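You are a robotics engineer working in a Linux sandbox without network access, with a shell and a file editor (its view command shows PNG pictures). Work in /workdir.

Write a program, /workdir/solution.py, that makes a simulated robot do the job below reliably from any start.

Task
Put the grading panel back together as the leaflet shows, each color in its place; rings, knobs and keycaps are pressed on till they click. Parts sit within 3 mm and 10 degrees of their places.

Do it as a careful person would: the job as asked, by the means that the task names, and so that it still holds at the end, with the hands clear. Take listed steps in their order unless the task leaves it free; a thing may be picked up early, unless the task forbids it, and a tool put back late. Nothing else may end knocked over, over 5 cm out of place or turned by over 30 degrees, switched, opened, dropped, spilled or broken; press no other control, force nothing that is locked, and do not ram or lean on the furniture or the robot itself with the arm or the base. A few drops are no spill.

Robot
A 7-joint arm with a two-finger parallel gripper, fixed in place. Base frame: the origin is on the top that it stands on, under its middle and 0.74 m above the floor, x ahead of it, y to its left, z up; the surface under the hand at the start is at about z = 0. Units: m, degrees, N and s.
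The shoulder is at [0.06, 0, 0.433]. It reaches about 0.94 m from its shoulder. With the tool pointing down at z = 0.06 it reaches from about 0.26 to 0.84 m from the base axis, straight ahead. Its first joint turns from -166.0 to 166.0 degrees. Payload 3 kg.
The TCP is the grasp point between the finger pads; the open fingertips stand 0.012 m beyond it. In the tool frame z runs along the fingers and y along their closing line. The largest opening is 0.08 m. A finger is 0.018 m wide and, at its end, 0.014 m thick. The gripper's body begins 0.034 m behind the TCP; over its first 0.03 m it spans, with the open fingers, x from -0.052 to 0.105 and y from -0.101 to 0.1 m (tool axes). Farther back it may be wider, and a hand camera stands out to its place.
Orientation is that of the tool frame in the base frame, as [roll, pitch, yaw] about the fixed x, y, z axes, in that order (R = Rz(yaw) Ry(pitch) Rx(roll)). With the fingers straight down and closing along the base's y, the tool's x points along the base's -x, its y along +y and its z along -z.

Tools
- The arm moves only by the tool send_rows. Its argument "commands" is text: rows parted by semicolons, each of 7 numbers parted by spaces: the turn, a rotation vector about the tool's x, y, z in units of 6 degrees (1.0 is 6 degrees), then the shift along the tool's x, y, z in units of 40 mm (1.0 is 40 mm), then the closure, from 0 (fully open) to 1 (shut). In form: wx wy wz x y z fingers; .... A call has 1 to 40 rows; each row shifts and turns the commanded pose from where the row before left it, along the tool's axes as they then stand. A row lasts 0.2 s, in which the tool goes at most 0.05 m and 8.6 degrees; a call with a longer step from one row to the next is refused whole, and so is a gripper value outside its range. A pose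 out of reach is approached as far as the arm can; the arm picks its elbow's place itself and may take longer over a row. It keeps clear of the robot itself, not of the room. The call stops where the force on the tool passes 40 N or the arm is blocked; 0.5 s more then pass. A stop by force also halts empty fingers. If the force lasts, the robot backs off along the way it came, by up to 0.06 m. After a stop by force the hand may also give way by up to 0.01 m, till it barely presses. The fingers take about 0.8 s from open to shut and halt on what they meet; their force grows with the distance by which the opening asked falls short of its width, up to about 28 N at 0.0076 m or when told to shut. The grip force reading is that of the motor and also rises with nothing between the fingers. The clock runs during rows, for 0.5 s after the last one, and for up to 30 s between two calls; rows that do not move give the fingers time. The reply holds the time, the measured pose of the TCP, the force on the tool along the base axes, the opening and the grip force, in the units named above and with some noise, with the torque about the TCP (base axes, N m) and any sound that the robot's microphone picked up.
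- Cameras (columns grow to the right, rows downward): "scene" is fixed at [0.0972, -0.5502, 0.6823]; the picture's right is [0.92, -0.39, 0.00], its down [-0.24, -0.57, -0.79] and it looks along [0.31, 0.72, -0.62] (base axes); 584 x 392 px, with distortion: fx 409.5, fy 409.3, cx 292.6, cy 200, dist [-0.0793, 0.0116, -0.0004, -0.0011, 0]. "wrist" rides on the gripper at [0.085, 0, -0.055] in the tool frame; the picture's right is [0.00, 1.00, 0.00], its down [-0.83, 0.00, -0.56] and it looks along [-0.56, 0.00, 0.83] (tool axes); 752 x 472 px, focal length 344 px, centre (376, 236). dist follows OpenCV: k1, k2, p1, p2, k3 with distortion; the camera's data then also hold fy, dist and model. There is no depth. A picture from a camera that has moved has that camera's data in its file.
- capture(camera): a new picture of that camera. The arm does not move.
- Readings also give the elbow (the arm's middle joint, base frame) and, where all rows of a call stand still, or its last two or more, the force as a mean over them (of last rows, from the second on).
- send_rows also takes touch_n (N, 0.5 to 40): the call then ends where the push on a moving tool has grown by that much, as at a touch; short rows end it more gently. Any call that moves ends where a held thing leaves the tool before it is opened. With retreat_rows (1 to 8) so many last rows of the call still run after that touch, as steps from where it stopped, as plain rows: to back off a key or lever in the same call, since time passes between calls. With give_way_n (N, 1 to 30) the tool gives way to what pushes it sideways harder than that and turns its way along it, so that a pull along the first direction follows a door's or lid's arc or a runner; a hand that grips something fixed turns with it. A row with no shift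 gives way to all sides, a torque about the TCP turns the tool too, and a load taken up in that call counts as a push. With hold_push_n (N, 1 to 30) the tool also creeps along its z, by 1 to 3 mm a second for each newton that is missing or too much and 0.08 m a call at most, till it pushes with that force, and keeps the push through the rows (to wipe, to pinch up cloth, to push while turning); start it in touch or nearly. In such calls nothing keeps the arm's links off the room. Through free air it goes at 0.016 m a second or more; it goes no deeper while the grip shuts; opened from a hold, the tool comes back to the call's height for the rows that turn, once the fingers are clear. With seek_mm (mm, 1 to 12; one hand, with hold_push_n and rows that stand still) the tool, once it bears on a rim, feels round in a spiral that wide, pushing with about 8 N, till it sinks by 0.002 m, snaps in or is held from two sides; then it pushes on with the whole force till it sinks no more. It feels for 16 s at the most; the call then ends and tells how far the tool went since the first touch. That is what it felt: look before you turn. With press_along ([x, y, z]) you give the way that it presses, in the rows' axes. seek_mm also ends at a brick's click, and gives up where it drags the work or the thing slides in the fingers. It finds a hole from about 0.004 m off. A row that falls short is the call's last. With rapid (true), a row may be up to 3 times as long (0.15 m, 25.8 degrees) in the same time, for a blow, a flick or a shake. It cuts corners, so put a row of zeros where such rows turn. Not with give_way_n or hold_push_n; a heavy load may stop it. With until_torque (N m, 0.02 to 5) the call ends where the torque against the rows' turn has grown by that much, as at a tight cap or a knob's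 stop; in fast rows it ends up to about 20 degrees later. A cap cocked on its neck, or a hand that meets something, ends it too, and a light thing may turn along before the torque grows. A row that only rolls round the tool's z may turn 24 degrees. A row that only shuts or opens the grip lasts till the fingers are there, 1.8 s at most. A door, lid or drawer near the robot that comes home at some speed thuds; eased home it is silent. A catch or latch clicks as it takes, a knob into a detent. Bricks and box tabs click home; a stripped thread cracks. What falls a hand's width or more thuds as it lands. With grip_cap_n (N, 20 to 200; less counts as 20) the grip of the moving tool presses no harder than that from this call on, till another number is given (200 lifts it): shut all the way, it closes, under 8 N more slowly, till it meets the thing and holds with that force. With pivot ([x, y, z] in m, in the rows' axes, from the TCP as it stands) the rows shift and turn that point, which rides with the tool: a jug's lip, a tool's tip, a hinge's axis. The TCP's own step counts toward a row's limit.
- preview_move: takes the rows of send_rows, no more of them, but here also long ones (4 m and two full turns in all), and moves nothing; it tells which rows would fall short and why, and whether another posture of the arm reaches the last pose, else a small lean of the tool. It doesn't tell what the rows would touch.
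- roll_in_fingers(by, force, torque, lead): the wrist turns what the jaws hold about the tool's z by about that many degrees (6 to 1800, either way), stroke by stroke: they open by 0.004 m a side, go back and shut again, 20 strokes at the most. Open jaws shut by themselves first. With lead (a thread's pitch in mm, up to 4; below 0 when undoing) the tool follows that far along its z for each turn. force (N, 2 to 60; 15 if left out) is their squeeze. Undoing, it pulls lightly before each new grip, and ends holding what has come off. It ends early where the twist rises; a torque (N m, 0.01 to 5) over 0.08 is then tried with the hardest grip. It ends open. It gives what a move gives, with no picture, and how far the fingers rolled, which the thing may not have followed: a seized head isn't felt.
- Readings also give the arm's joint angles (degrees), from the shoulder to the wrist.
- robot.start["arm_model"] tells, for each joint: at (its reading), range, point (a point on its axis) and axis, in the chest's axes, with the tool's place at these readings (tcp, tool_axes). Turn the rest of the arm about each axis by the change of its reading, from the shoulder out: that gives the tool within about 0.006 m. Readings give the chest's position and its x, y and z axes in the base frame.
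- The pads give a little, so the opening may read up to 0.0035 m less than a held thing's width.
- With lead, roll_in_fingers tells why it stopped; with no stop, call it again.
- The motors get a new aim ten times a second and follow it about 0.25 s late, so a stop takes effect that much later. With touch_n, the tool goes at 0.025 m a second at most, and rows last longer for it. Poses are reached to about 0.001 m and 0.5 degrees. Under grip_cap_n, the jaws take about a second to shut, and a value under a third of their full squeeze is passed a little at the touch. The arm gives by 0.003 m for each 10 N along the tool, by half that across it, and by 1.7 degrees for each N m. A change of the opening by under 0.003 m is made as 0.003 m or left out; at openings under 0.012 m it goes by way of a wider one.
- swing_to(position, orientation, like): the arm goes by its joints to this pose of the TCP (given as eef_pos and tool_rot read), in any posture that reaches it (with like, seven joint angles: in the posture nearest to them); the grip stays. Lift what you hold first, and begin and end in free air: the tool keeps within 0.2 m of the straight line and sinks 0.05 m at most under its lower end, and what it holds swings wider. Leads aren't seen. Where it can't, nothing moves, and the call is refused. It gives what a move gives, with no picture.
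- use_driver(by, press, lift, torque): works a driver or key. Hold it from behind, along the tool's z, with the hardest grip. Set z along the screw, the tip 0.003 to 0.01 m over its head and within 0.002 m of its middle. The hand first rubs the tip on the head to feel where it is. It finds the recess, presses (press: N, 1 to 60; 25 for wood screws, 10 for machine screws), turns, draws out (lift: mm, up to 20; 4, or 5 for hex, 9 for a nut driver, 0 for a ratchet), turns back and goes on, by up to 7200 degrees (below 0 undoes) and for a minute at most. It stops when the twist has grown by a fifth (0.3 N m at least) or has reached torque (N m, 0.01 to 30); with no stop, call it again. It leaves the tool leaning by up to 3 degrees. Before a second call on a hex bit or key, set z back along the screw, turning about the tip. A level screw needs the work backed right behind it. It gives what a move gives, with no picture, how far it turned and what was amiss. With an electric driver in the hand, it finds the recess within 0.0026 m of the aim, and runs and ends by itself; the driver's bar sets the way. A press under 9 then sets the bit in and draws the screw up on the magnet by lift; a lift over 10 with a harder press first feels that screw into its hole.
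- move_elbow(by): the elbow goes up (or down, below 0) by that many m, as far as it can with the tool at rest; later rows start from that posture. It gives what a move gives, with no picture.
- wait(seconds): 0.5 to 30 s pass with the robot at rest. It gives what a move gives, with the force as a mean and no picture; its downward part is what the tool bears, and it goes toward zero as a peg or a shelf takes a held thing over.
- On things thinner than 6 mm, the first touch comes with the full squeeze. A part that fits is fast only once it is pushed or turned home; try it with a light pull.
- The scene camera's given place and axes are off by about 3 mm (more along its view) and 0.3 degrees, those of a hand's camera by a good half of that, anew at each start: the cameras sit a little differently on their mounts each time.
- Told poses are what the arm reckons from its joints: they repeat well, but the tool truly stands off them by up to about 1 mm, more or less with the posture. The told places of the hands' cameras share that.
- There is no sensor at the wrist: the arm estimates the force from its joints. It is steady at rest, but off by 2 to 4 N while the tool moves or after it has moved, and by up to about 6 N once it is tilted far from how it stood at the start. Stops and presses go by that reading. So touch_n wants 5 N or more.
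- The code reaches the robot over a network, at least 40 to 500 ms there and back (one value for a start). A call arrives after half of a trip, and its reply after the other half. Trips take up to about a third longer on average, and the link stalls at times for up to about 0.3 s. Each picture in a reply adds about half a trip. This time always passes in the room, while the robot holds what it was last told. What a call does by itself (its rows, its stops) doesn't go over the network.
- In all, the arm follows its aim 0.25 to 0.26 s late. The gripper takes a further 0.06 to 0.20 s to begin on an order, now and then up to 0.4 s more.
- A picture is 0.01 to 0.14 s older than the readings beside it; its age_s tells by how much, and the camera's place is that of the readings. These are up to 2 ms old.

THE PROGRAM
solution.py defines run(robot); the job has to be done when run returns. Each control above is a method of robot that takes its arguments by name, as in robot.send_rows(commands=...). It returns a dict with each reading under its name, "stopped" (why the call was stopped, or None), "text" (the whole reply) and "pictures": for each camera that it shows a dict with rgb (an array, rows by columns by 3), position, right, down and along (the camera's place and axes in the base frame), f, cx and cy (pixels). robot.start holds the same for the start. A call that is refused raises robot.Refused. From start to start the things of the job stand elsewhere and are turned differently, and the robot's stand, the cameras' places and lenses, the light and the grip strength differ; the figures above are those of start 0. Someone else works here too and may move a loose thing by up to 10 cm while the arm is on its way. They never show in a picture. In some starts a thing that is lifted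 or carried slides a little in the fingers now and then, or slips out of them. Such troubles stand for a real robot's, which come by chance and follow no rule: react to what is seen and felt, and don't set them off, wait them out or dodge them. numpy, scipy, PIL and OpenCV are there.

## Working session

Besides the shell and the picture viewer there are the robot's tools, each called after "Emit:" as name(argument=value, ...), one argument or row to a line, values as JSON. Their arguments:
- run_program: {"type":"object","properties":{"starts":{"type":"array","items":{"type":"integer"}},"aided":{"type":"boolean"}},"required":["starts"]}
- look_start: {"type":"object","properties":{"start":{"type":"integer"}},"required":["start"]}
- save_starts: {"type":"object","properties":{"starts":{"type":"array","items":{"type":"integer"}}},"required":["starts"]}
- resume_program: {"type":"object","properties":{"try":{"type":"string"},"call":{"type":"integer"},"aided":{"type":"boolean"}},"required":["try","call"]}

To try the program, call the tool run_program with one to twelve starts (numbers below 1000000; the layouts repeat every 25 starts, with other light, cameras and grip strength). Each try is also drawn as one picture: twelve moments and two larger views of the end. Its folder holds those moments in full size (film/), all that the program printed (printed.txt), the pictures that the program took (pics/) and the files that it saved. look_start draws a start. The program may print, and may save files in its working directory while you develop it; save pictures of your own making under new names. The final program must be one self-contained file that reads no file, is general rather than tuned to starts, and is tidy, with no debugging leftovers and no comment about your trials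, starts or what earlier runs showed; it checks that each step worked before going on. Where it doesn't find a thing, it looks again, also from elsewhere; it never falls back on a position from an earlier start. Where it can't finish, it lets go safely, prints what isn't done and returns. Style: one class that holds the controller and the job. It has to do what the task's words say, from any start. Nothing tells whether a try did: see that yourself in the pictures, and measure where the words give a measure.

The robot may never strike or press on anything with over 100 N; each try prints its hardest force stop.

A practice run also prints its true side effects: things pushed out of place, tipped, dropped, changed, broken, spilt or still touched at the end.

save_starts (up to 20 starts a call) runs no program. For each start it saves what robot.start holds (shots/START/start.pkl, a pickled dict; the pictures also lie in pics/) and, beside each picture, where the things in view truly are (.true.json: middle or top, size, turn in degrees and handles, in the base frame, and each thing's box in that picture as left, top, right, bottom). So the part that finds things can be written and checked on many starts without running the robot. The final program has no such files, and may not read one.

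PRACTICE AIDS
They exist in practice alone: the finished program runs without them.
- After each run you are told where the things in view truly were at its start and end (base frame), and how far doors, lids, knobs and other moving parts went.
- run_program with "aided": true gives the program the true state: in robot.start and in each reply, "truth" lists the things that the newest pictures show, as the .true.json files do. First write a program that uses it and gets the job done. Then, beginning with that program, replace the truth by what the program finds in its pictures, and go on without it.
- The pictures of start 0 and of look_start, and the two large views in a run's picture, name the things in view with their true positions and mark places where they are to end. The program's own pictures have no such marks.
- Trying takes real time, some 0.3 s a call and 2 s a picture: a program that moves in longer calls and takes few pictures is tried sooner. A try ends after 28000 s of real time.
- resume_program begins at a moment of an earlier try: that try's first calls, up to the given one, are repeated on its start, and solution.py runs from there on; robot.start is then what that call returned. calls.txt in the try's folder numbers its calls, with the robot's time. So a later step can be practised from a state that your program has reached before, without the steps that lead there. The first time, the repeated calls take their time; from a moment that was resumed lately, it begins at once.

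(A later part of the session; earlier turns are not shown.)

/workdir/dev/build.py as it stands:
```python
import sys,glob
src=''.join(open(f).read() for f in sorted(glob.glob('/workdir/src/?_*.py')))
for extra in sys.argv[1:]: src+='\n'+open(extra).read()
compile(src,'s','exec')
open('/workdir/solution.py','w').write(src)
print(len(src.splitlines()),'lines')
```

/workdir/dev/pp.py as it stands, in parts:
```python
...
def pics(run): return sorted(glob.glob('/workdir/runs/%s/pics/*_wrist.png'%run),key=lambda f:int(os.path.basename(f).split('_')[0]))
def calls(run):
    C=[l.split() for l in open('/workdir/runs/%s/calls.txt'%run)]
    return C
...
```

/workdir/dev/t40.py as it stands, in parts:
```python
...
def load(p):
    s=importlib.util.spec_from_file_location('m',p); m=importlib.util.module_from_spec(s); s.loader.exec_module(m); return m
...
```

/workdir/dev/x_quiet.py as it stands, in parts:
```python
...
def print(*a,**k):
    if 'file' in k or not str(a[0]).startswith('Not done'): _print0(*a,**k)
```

View /workdir/dev/a.jpg

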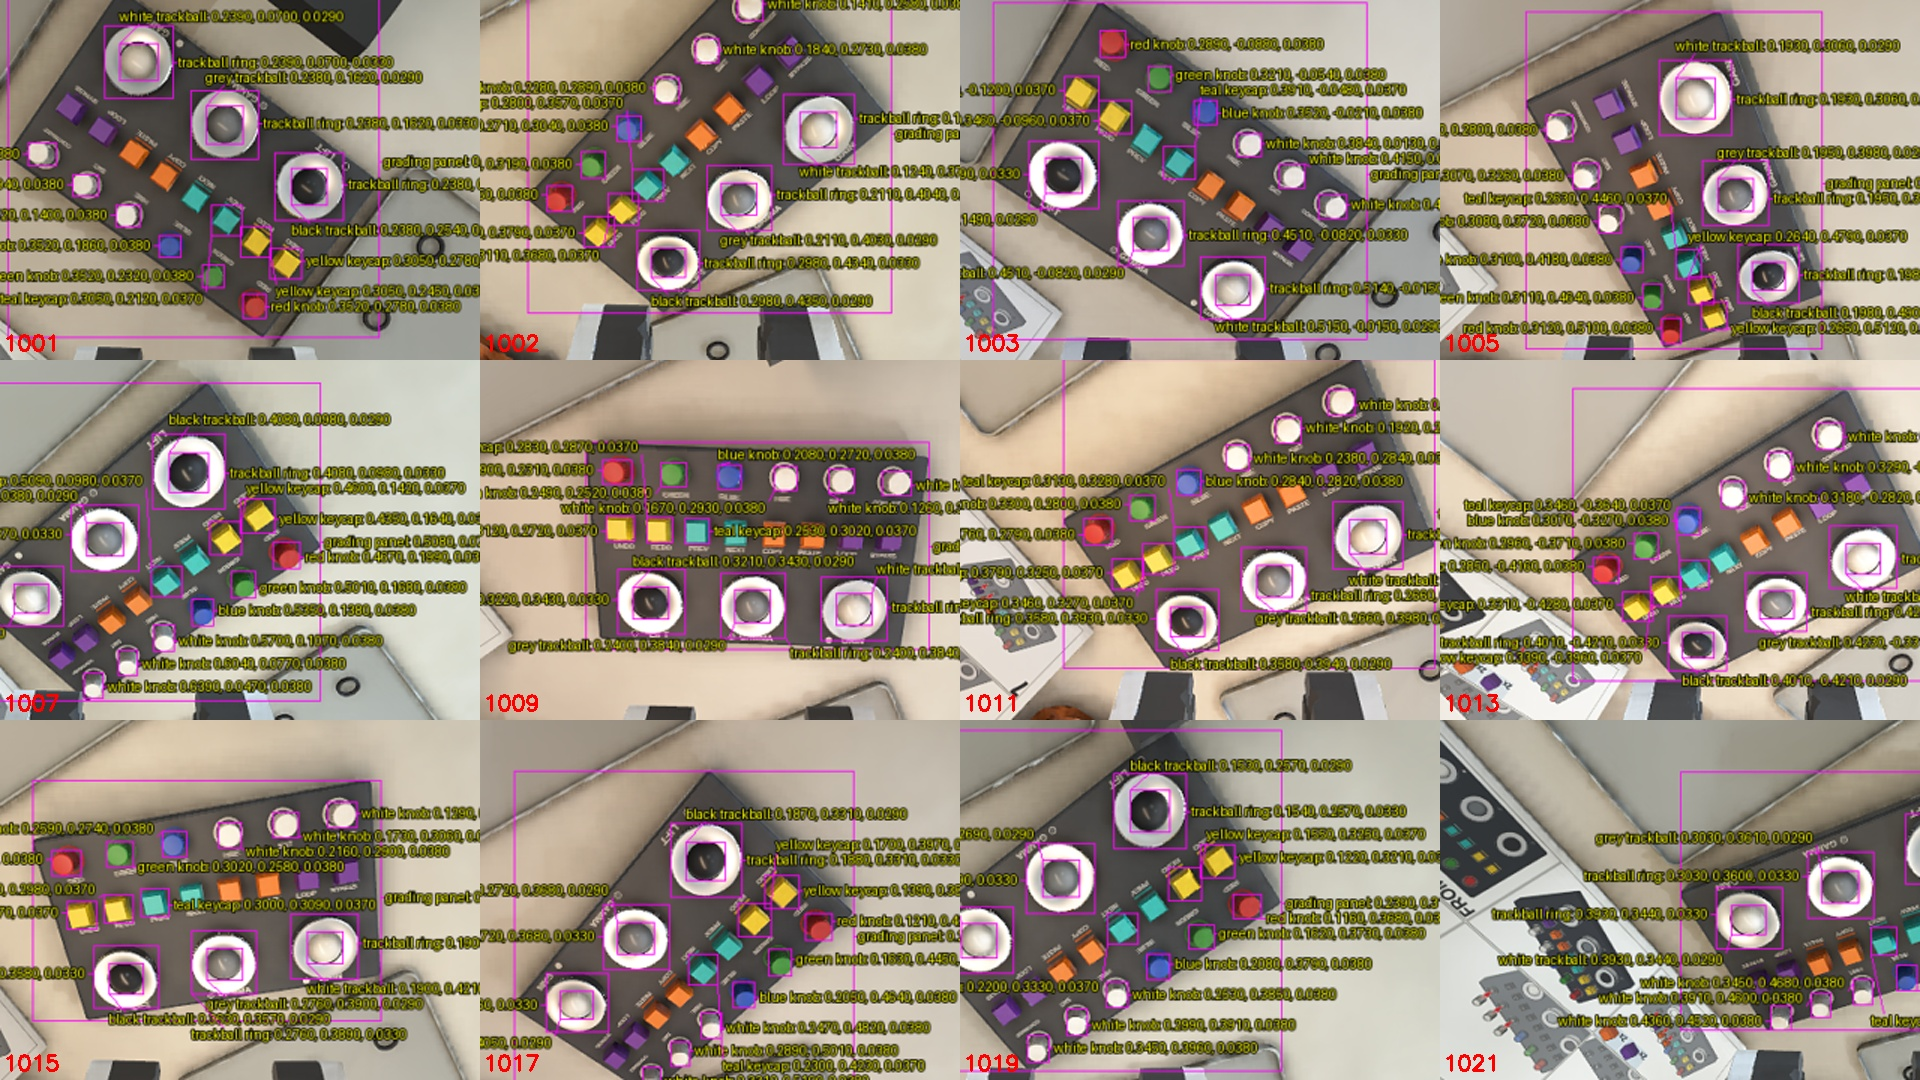

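View /workdir/runs/067_start1021/film.png

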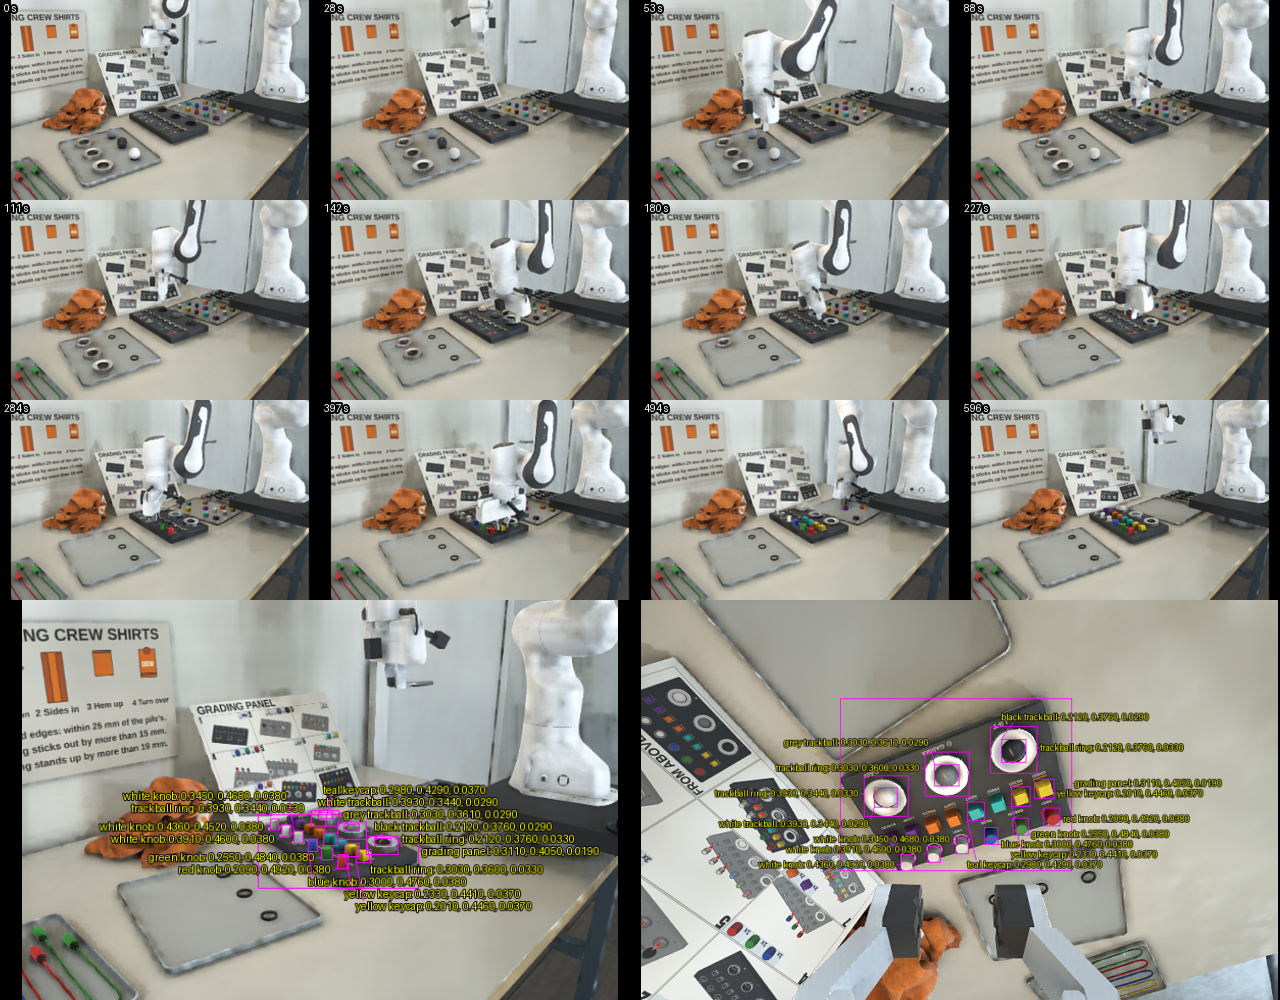

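```bash
cd /workdir; ls runs/067_start1017; grep -n -i "touch" runs/067_start1017/calls.txt | head -5 | cut -c1-250; wc -l runs/067_start1017/calls.txt; awk '{print $0}' runs/067_start1017/calls.txt | grep -n "swing_to" | cut -c1-160; cat dev/pp.py
```

```text
calls.txt
film
film.png
pics
printed.txt
solution.py
443 runs/067_start1017/calls.txt
1:1 2.7 s swing_to
4:4 8.1 s swing_to
6:6 11.9 s swing_to
8:8 16.0 s swing_to
10:10 20.3 s swing_to
12:12 24.1 s swing_to
14:14 28.7 s swing_to
16:16 32.9 s swing_to
18:18 37.5 s swing_to
20:20 41.0 s swing_to
34:34 67.1 s swing_to
36:36 69.6 s swing_to
38:38 72.2 s swing_to
40:40 75.1 s swing_to
42:42 78.1 s swing_to
43:43 80.8 s swing_to
45:45 83.6 s swing_to
47:47 87.1 s swing_to
49:49 90.6 s swing_to
50:50 91.6 s swing_to
220:220 380.1 s swing_to
222:222 382.9 s swing_to
261:261 447.9 s swing_to
264:264 451.7 s swing_to
266:266 454.4 s swing_to
443:443 739.7 s swing_to
import cv2,glob,sys,os,json,numpy as np
def pics(run): return sorted(glob.glob('/workdir/runs/%s/pics/*_wrist.png'%run),key=lambda f:int(os.path.basename(f).split('_')[0]))
def calls(run):
    C=[l.split() for l in open('/workdir/runs/%s/calls.txt'%run)]
    return C
if __name__=='__main__':
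    run=sys.argv[1]; C=calls(run); caps=[int(c[0]) for c in C if c[3]=='capture']; P=pics(run)[1:]
    if len(sys.argv)==2:
        print(' '.join('%d:z%d'%(c,1e3*json.load(open(f[:-4]+'.json'))['position'][2]) for c,f in zip(caps,P)))
    else:
        A=[]
        for c in sys.argv[2:]:
            r=run
            if ':' in c: r,c=c.split(':'); r=run[:9]+r
            caps=[int(k[0]) for k in calls(r) if k[3]=='capture']
            im=cv2.resize(cv2.imread(pics(r)[1+caps.index(int(c))]),None,fx=.7,fy=.7,interpolation=cv2.INTER_AREA); cv2.putText(im,r[9:]+':'+c,(3,16),0,.55,(0,255,255),2); A.append(im)
        A+=[0*A[0]]*(-len(A)%3)
        cv2.imwrite('/workdir/dev/a.jpg',np.vstack([np.hstack(A[i:i+3]) for i in range(0,len(A),3)]))
```

```bash
cd /workdir; sed -n '205,226p;248,285p' runs/067_start1017/calls.txt | cut -c1-120 | paste - - - -; python3 dev/pp.py 067_start1017
```

```text
205 350.1 s send_rows	206 350.3 s capture	207 351.8 s send_rows	208 355.4 s send_rows
209 362.3 s send_rows	210 364.0 s send_rows	211 365.3 s send_rows	212 366.3 s preview_move
213 367.4 s preview_move	214 370.1 s send_rows	215 370.4 s capture	216 373.9 s send_rows
217 375.1 s send_rows	218 376.5 s send_rows	219 378.6 s send_rows	220 380.1 s swing_to
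221 380.4 s capture	222 382.9 s swing_to	223 383.9 s preview_move	224 384.7 s preview_move
225 385.0 s preview_move	226 389.2 s send_rows	248 426.0 s send_rows	249 427.4 s send_rows
250 429.0 s send_rows	251 429.8 s preview_move	252 430.0 s preview_move	253 433.4 s send_rows
254 433.7 s capture	255 435.1 s send_rows	256 437.5 s send_rows	257 440.6 s send_rows
258 442.3 s send_rows	259 443.6 s send_rows	260 445.8 s send_rows	261 447.9 s swing_to
262 449.3 s send_rows	263 449.5 s capture	264 451.7 s swing_to	265 452.0 s capture
266 454.4 s swing_to	267 455.3 s preview_move	268 456.4 s preview_move	269 459.3 s send_rows
270 459.6 s capture	271 464.0 s send_rows	272 464.3 s capture	273 465.7 s send_rows
274 467.1 s send_rows	275 468.6 s send_rows	276 469.7 s preview_move	277 472.5 s send_rows
278 472.8 s capture	279 474.2 s send_rows	280 475.4 s send_rows	281 478.2 s send_rows
282 481.3 s send_rows	283 483.0 s send_rows	284 484.4 s send_rows	285 484.8 s preview_move
3:z393 5:z392 7:z425 9:z425 11:z425 13:z393 15:z384 17:z385 19:z425 23:z261 26:z261 29:z260 32:z261 35:z392 37:z393 39:z425 41:z425 44:z425 46:z393 48:z385 54:z143 56:z83 62:z145 67:z159 71:z143 73:z83 79:z145 85:z160 89:z142 91:z82 96:z145 102:z159 106:z136 108:z75 114:z151 125:z152 127:z93 134:z169 145:z160 147:z104 154:z177 163:z135 165:z76 171:z154 182:z152 184:z93 190:z172 199:z135 201:z75 206:z154 215:z135 221:z408 227:z160 229:z103 236:z180 247:z166 254:z186 263:z425 265:z425 270:z136 272:z76 278:z153 288:z133 290:z73 295:z152 306:z161 308:z120 315:z158 323:z131 325:z71 330:z154 339:z133 341:z73 347:z153 356:z134 358:z74 364:z152 374:z133 376:z73 382:z153 392:z163 394:z109 401:z184 411:z150 413:z91 419:z169 429:z162 436:z185
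```

```bash
cd /workdir; python3 dev/pp.py 067_start1017 215 221 227 229 263 265; for n in 215 227; do :; done; python3 - <<'EOF'
import sys; sys.path.insert(0,'/workdir/dev')
import pp, json
run='067_start1017'; C=pp.calls(run); caps=[int(c[0]) for c in C if c[3]=='capture']; P=pp.pics(run)[1:]
for c in (215,227,229):
    print(c, json.load(open(P[caps.index(c)][:-4]+'.json')))
EOF
```

```text
215 {'position': [0.3047, 0.1477, 0.135], 'right': [-0.4986, 0.8668, -0.0012], 'down': [0.7142, 0.4115, 0.5663], 'along': [0.4913, 0.2815, -0.8242], 'f': 344.3, 'cx': 376.0, 'cy': 236.0, 'age_s': 0.112}
227 {'position': [0.1963, 0.0978, 0.1601], 'right': [-0.5028, 0.8644, 0.0053], 'down': [0.8381, 0.486, 0.2479], 'along': [0.2117, 0.1291, -0.9688], 'f': 344.3, 'cx': 376.0, 'cy': 236.0, 'age_s': 0.101}
229 {'position': [0.1776, 0.0873, 0.1032], 'right': [-0.5031, 0.8642, 0.0053], 'down': [0.838, 0.4863, 0.2476], 'along': [0.2115, 0.129, -0.9688], 'f': 344.3, 'cx': 376.0, 'cy': 236.0, 'age_s': 0.102}
```

View /workdir/dev/a.jpg

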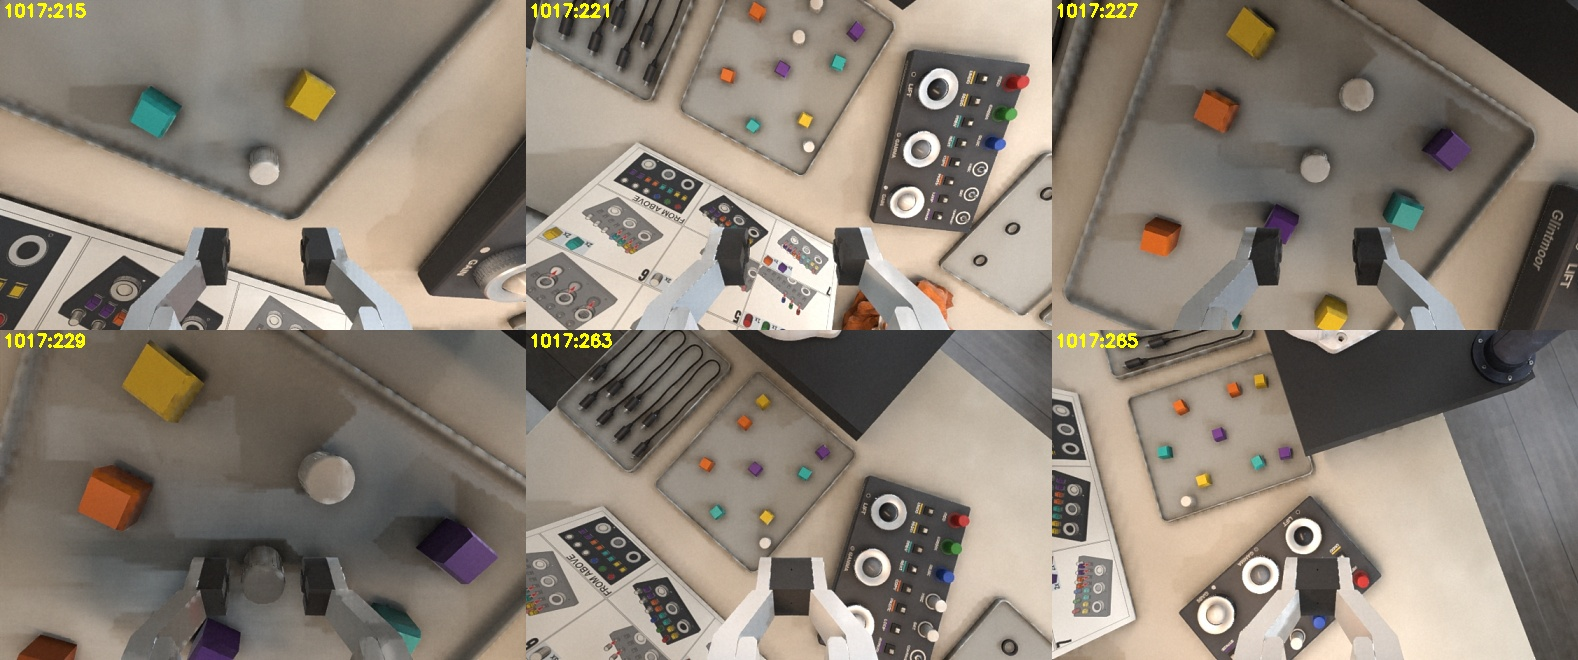

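```bash
cd /workdir; cat > solution.py <<'EOF'
def run(robot):
    print(robot.start["text"][:900])
    robot.capture(camera="scene")
    robot.capture(camera="wrist")
EOF
```

```text
(no output)
```

Emit:
resume_program(
  try="067_start1017",
  call=216,
)

```text
start 1017: the program ran to its end; ended at 375 s after 2 calls; force stops 0; side effects: gp knob5 is still touched; picture: runs/068_start1017/film.png
truly, at the start (base frame, m): grading panel middle [0.254, 0.41, 0.019], turned 24.0 degrees; black trackball middle [0.302, 0.636, 0.022], turned 88.0 degrees; grey trackball middle [0.387, 0.633, 0.022], turned 88.0 degrees; white trackball middle [0.217, 0.639, 0.022], turned 88.0 degrees; trackball ring middle [0.081, 0.693, 0.007], turned 0.0 degrees; trackball ring middle [0.306, 0.736, 0.011], turned 88.0 degrees; trackball ring middle [0.391, 0.733, 0.011], turned 88.0 degrees; red knob middle [0.278, 0.186, 0.014], turned 91.0 degrees; green knob middle [0.28, 0.046, 0.014], turned 91.0 degrees; blue knob middle [0.329, 0.117, 0.014], turned 91.0 degrees; white knob middle [0.179, 0.115, 0.014], turned 91.0 degrees; white knob middle [0.229, 0.116, 0.014], turned 91.0 degrees; white knob middle [0.378, 0.188, 0.014], turned 91.0 degrees; yellow keycap middle [0.18, 0.045, 0.012], turned -98.0 degrees; yellow keycap middle [0.328, 0.187, 0.012], turned -89.0 degrees; teal keycap middle [0.228, 0.186, 0.012], turned -80.0 degrees
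truly, at the end (base frame, m): grading panel middle [0.254, 0.41, 0.019], turned 24.0 degrees; black trackball middle [0.189, 0.331, 0.029], turned 88.0 degrees; grey trackball middle [0.273, 0.368, 0.029], turned 88.0 degrees; white trackball middle [0.357, 0.405, 0.029], turned 73.0 degrees; trackball ring middle [0.189, 0.331, 0.033], turned 0.0 degrees; trackball ring middle [0.273, 0.368, 0.033], turned -33.0 degrees; trackball ring middle [0.357, 0.405, 0.033], turned -71.0 degrees; red knob middle [0.122, 0.426, 0.038], turned 121.0 degrees; green knob middle [0.164, 0.445, 0.038], turned 152.0 degrees; blue knob middle [0.206, 0.463, 0.038], turned 136.0 degrees; white knob middle [0.179, 0.115, 0.014], turned 91.0 degrees; white knob middle [0.229, 0.116, 0.014], turned 91.0 degrees; white knob middle [0.362, 0.213, 0.013], turned 90.0 degrees; yellow keycap middle [0.18, 0.045, 0.012], turned -98.0 degrees; yellow keycap middle [0.328, 0.187, 0.012], turned -89.0 degrees; teal keycap middle [0.228, 0.186, 0.012], turned -80.0 degrees
t: 373.9
eef_pos: [0.3772, 0.1884, 0.0349]
tool_rot: [179.9, 0.3, -150.1]
wrist_force: [-0.6, -1.1, 1.5]
wrist_torque: [0.13, -0.1, 0.0]
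opening: 0.032
grip_force: 0.0
joint angles: [30.4, 37.4, 0.9, 151.4, 3.0, -9.1, -1.8]
elbow: [0.281, 0.131, 0.6341]
joints allow a turn about the tool's z of: [190.0, -280.0]
chest position: [-0.0001, 0.0, 0.4331]
chest axes: [[1.0, 0.0, 0.0], [0.0, 1.0, 0.0], [0.0, 0.0, 1.0]]
stopped in row 3: the force on the tool changed by as much as was asked; the commanded pose now lies on the row's line, as far along as the tool got
```

```bash
cd /workdir; python3 dev/build.py; cmp solution.py dev/solution_v11.py && echo restored; ls -d runs/* | tail -2; ls $(ls -d runs/* | tail -1)/pics | tail
```

```text
1607 lines
restored
runs/067_start1021
runs/068_start1017
255_scene.json
255_scene.png
256_wrist.json
256_wrist.png
```

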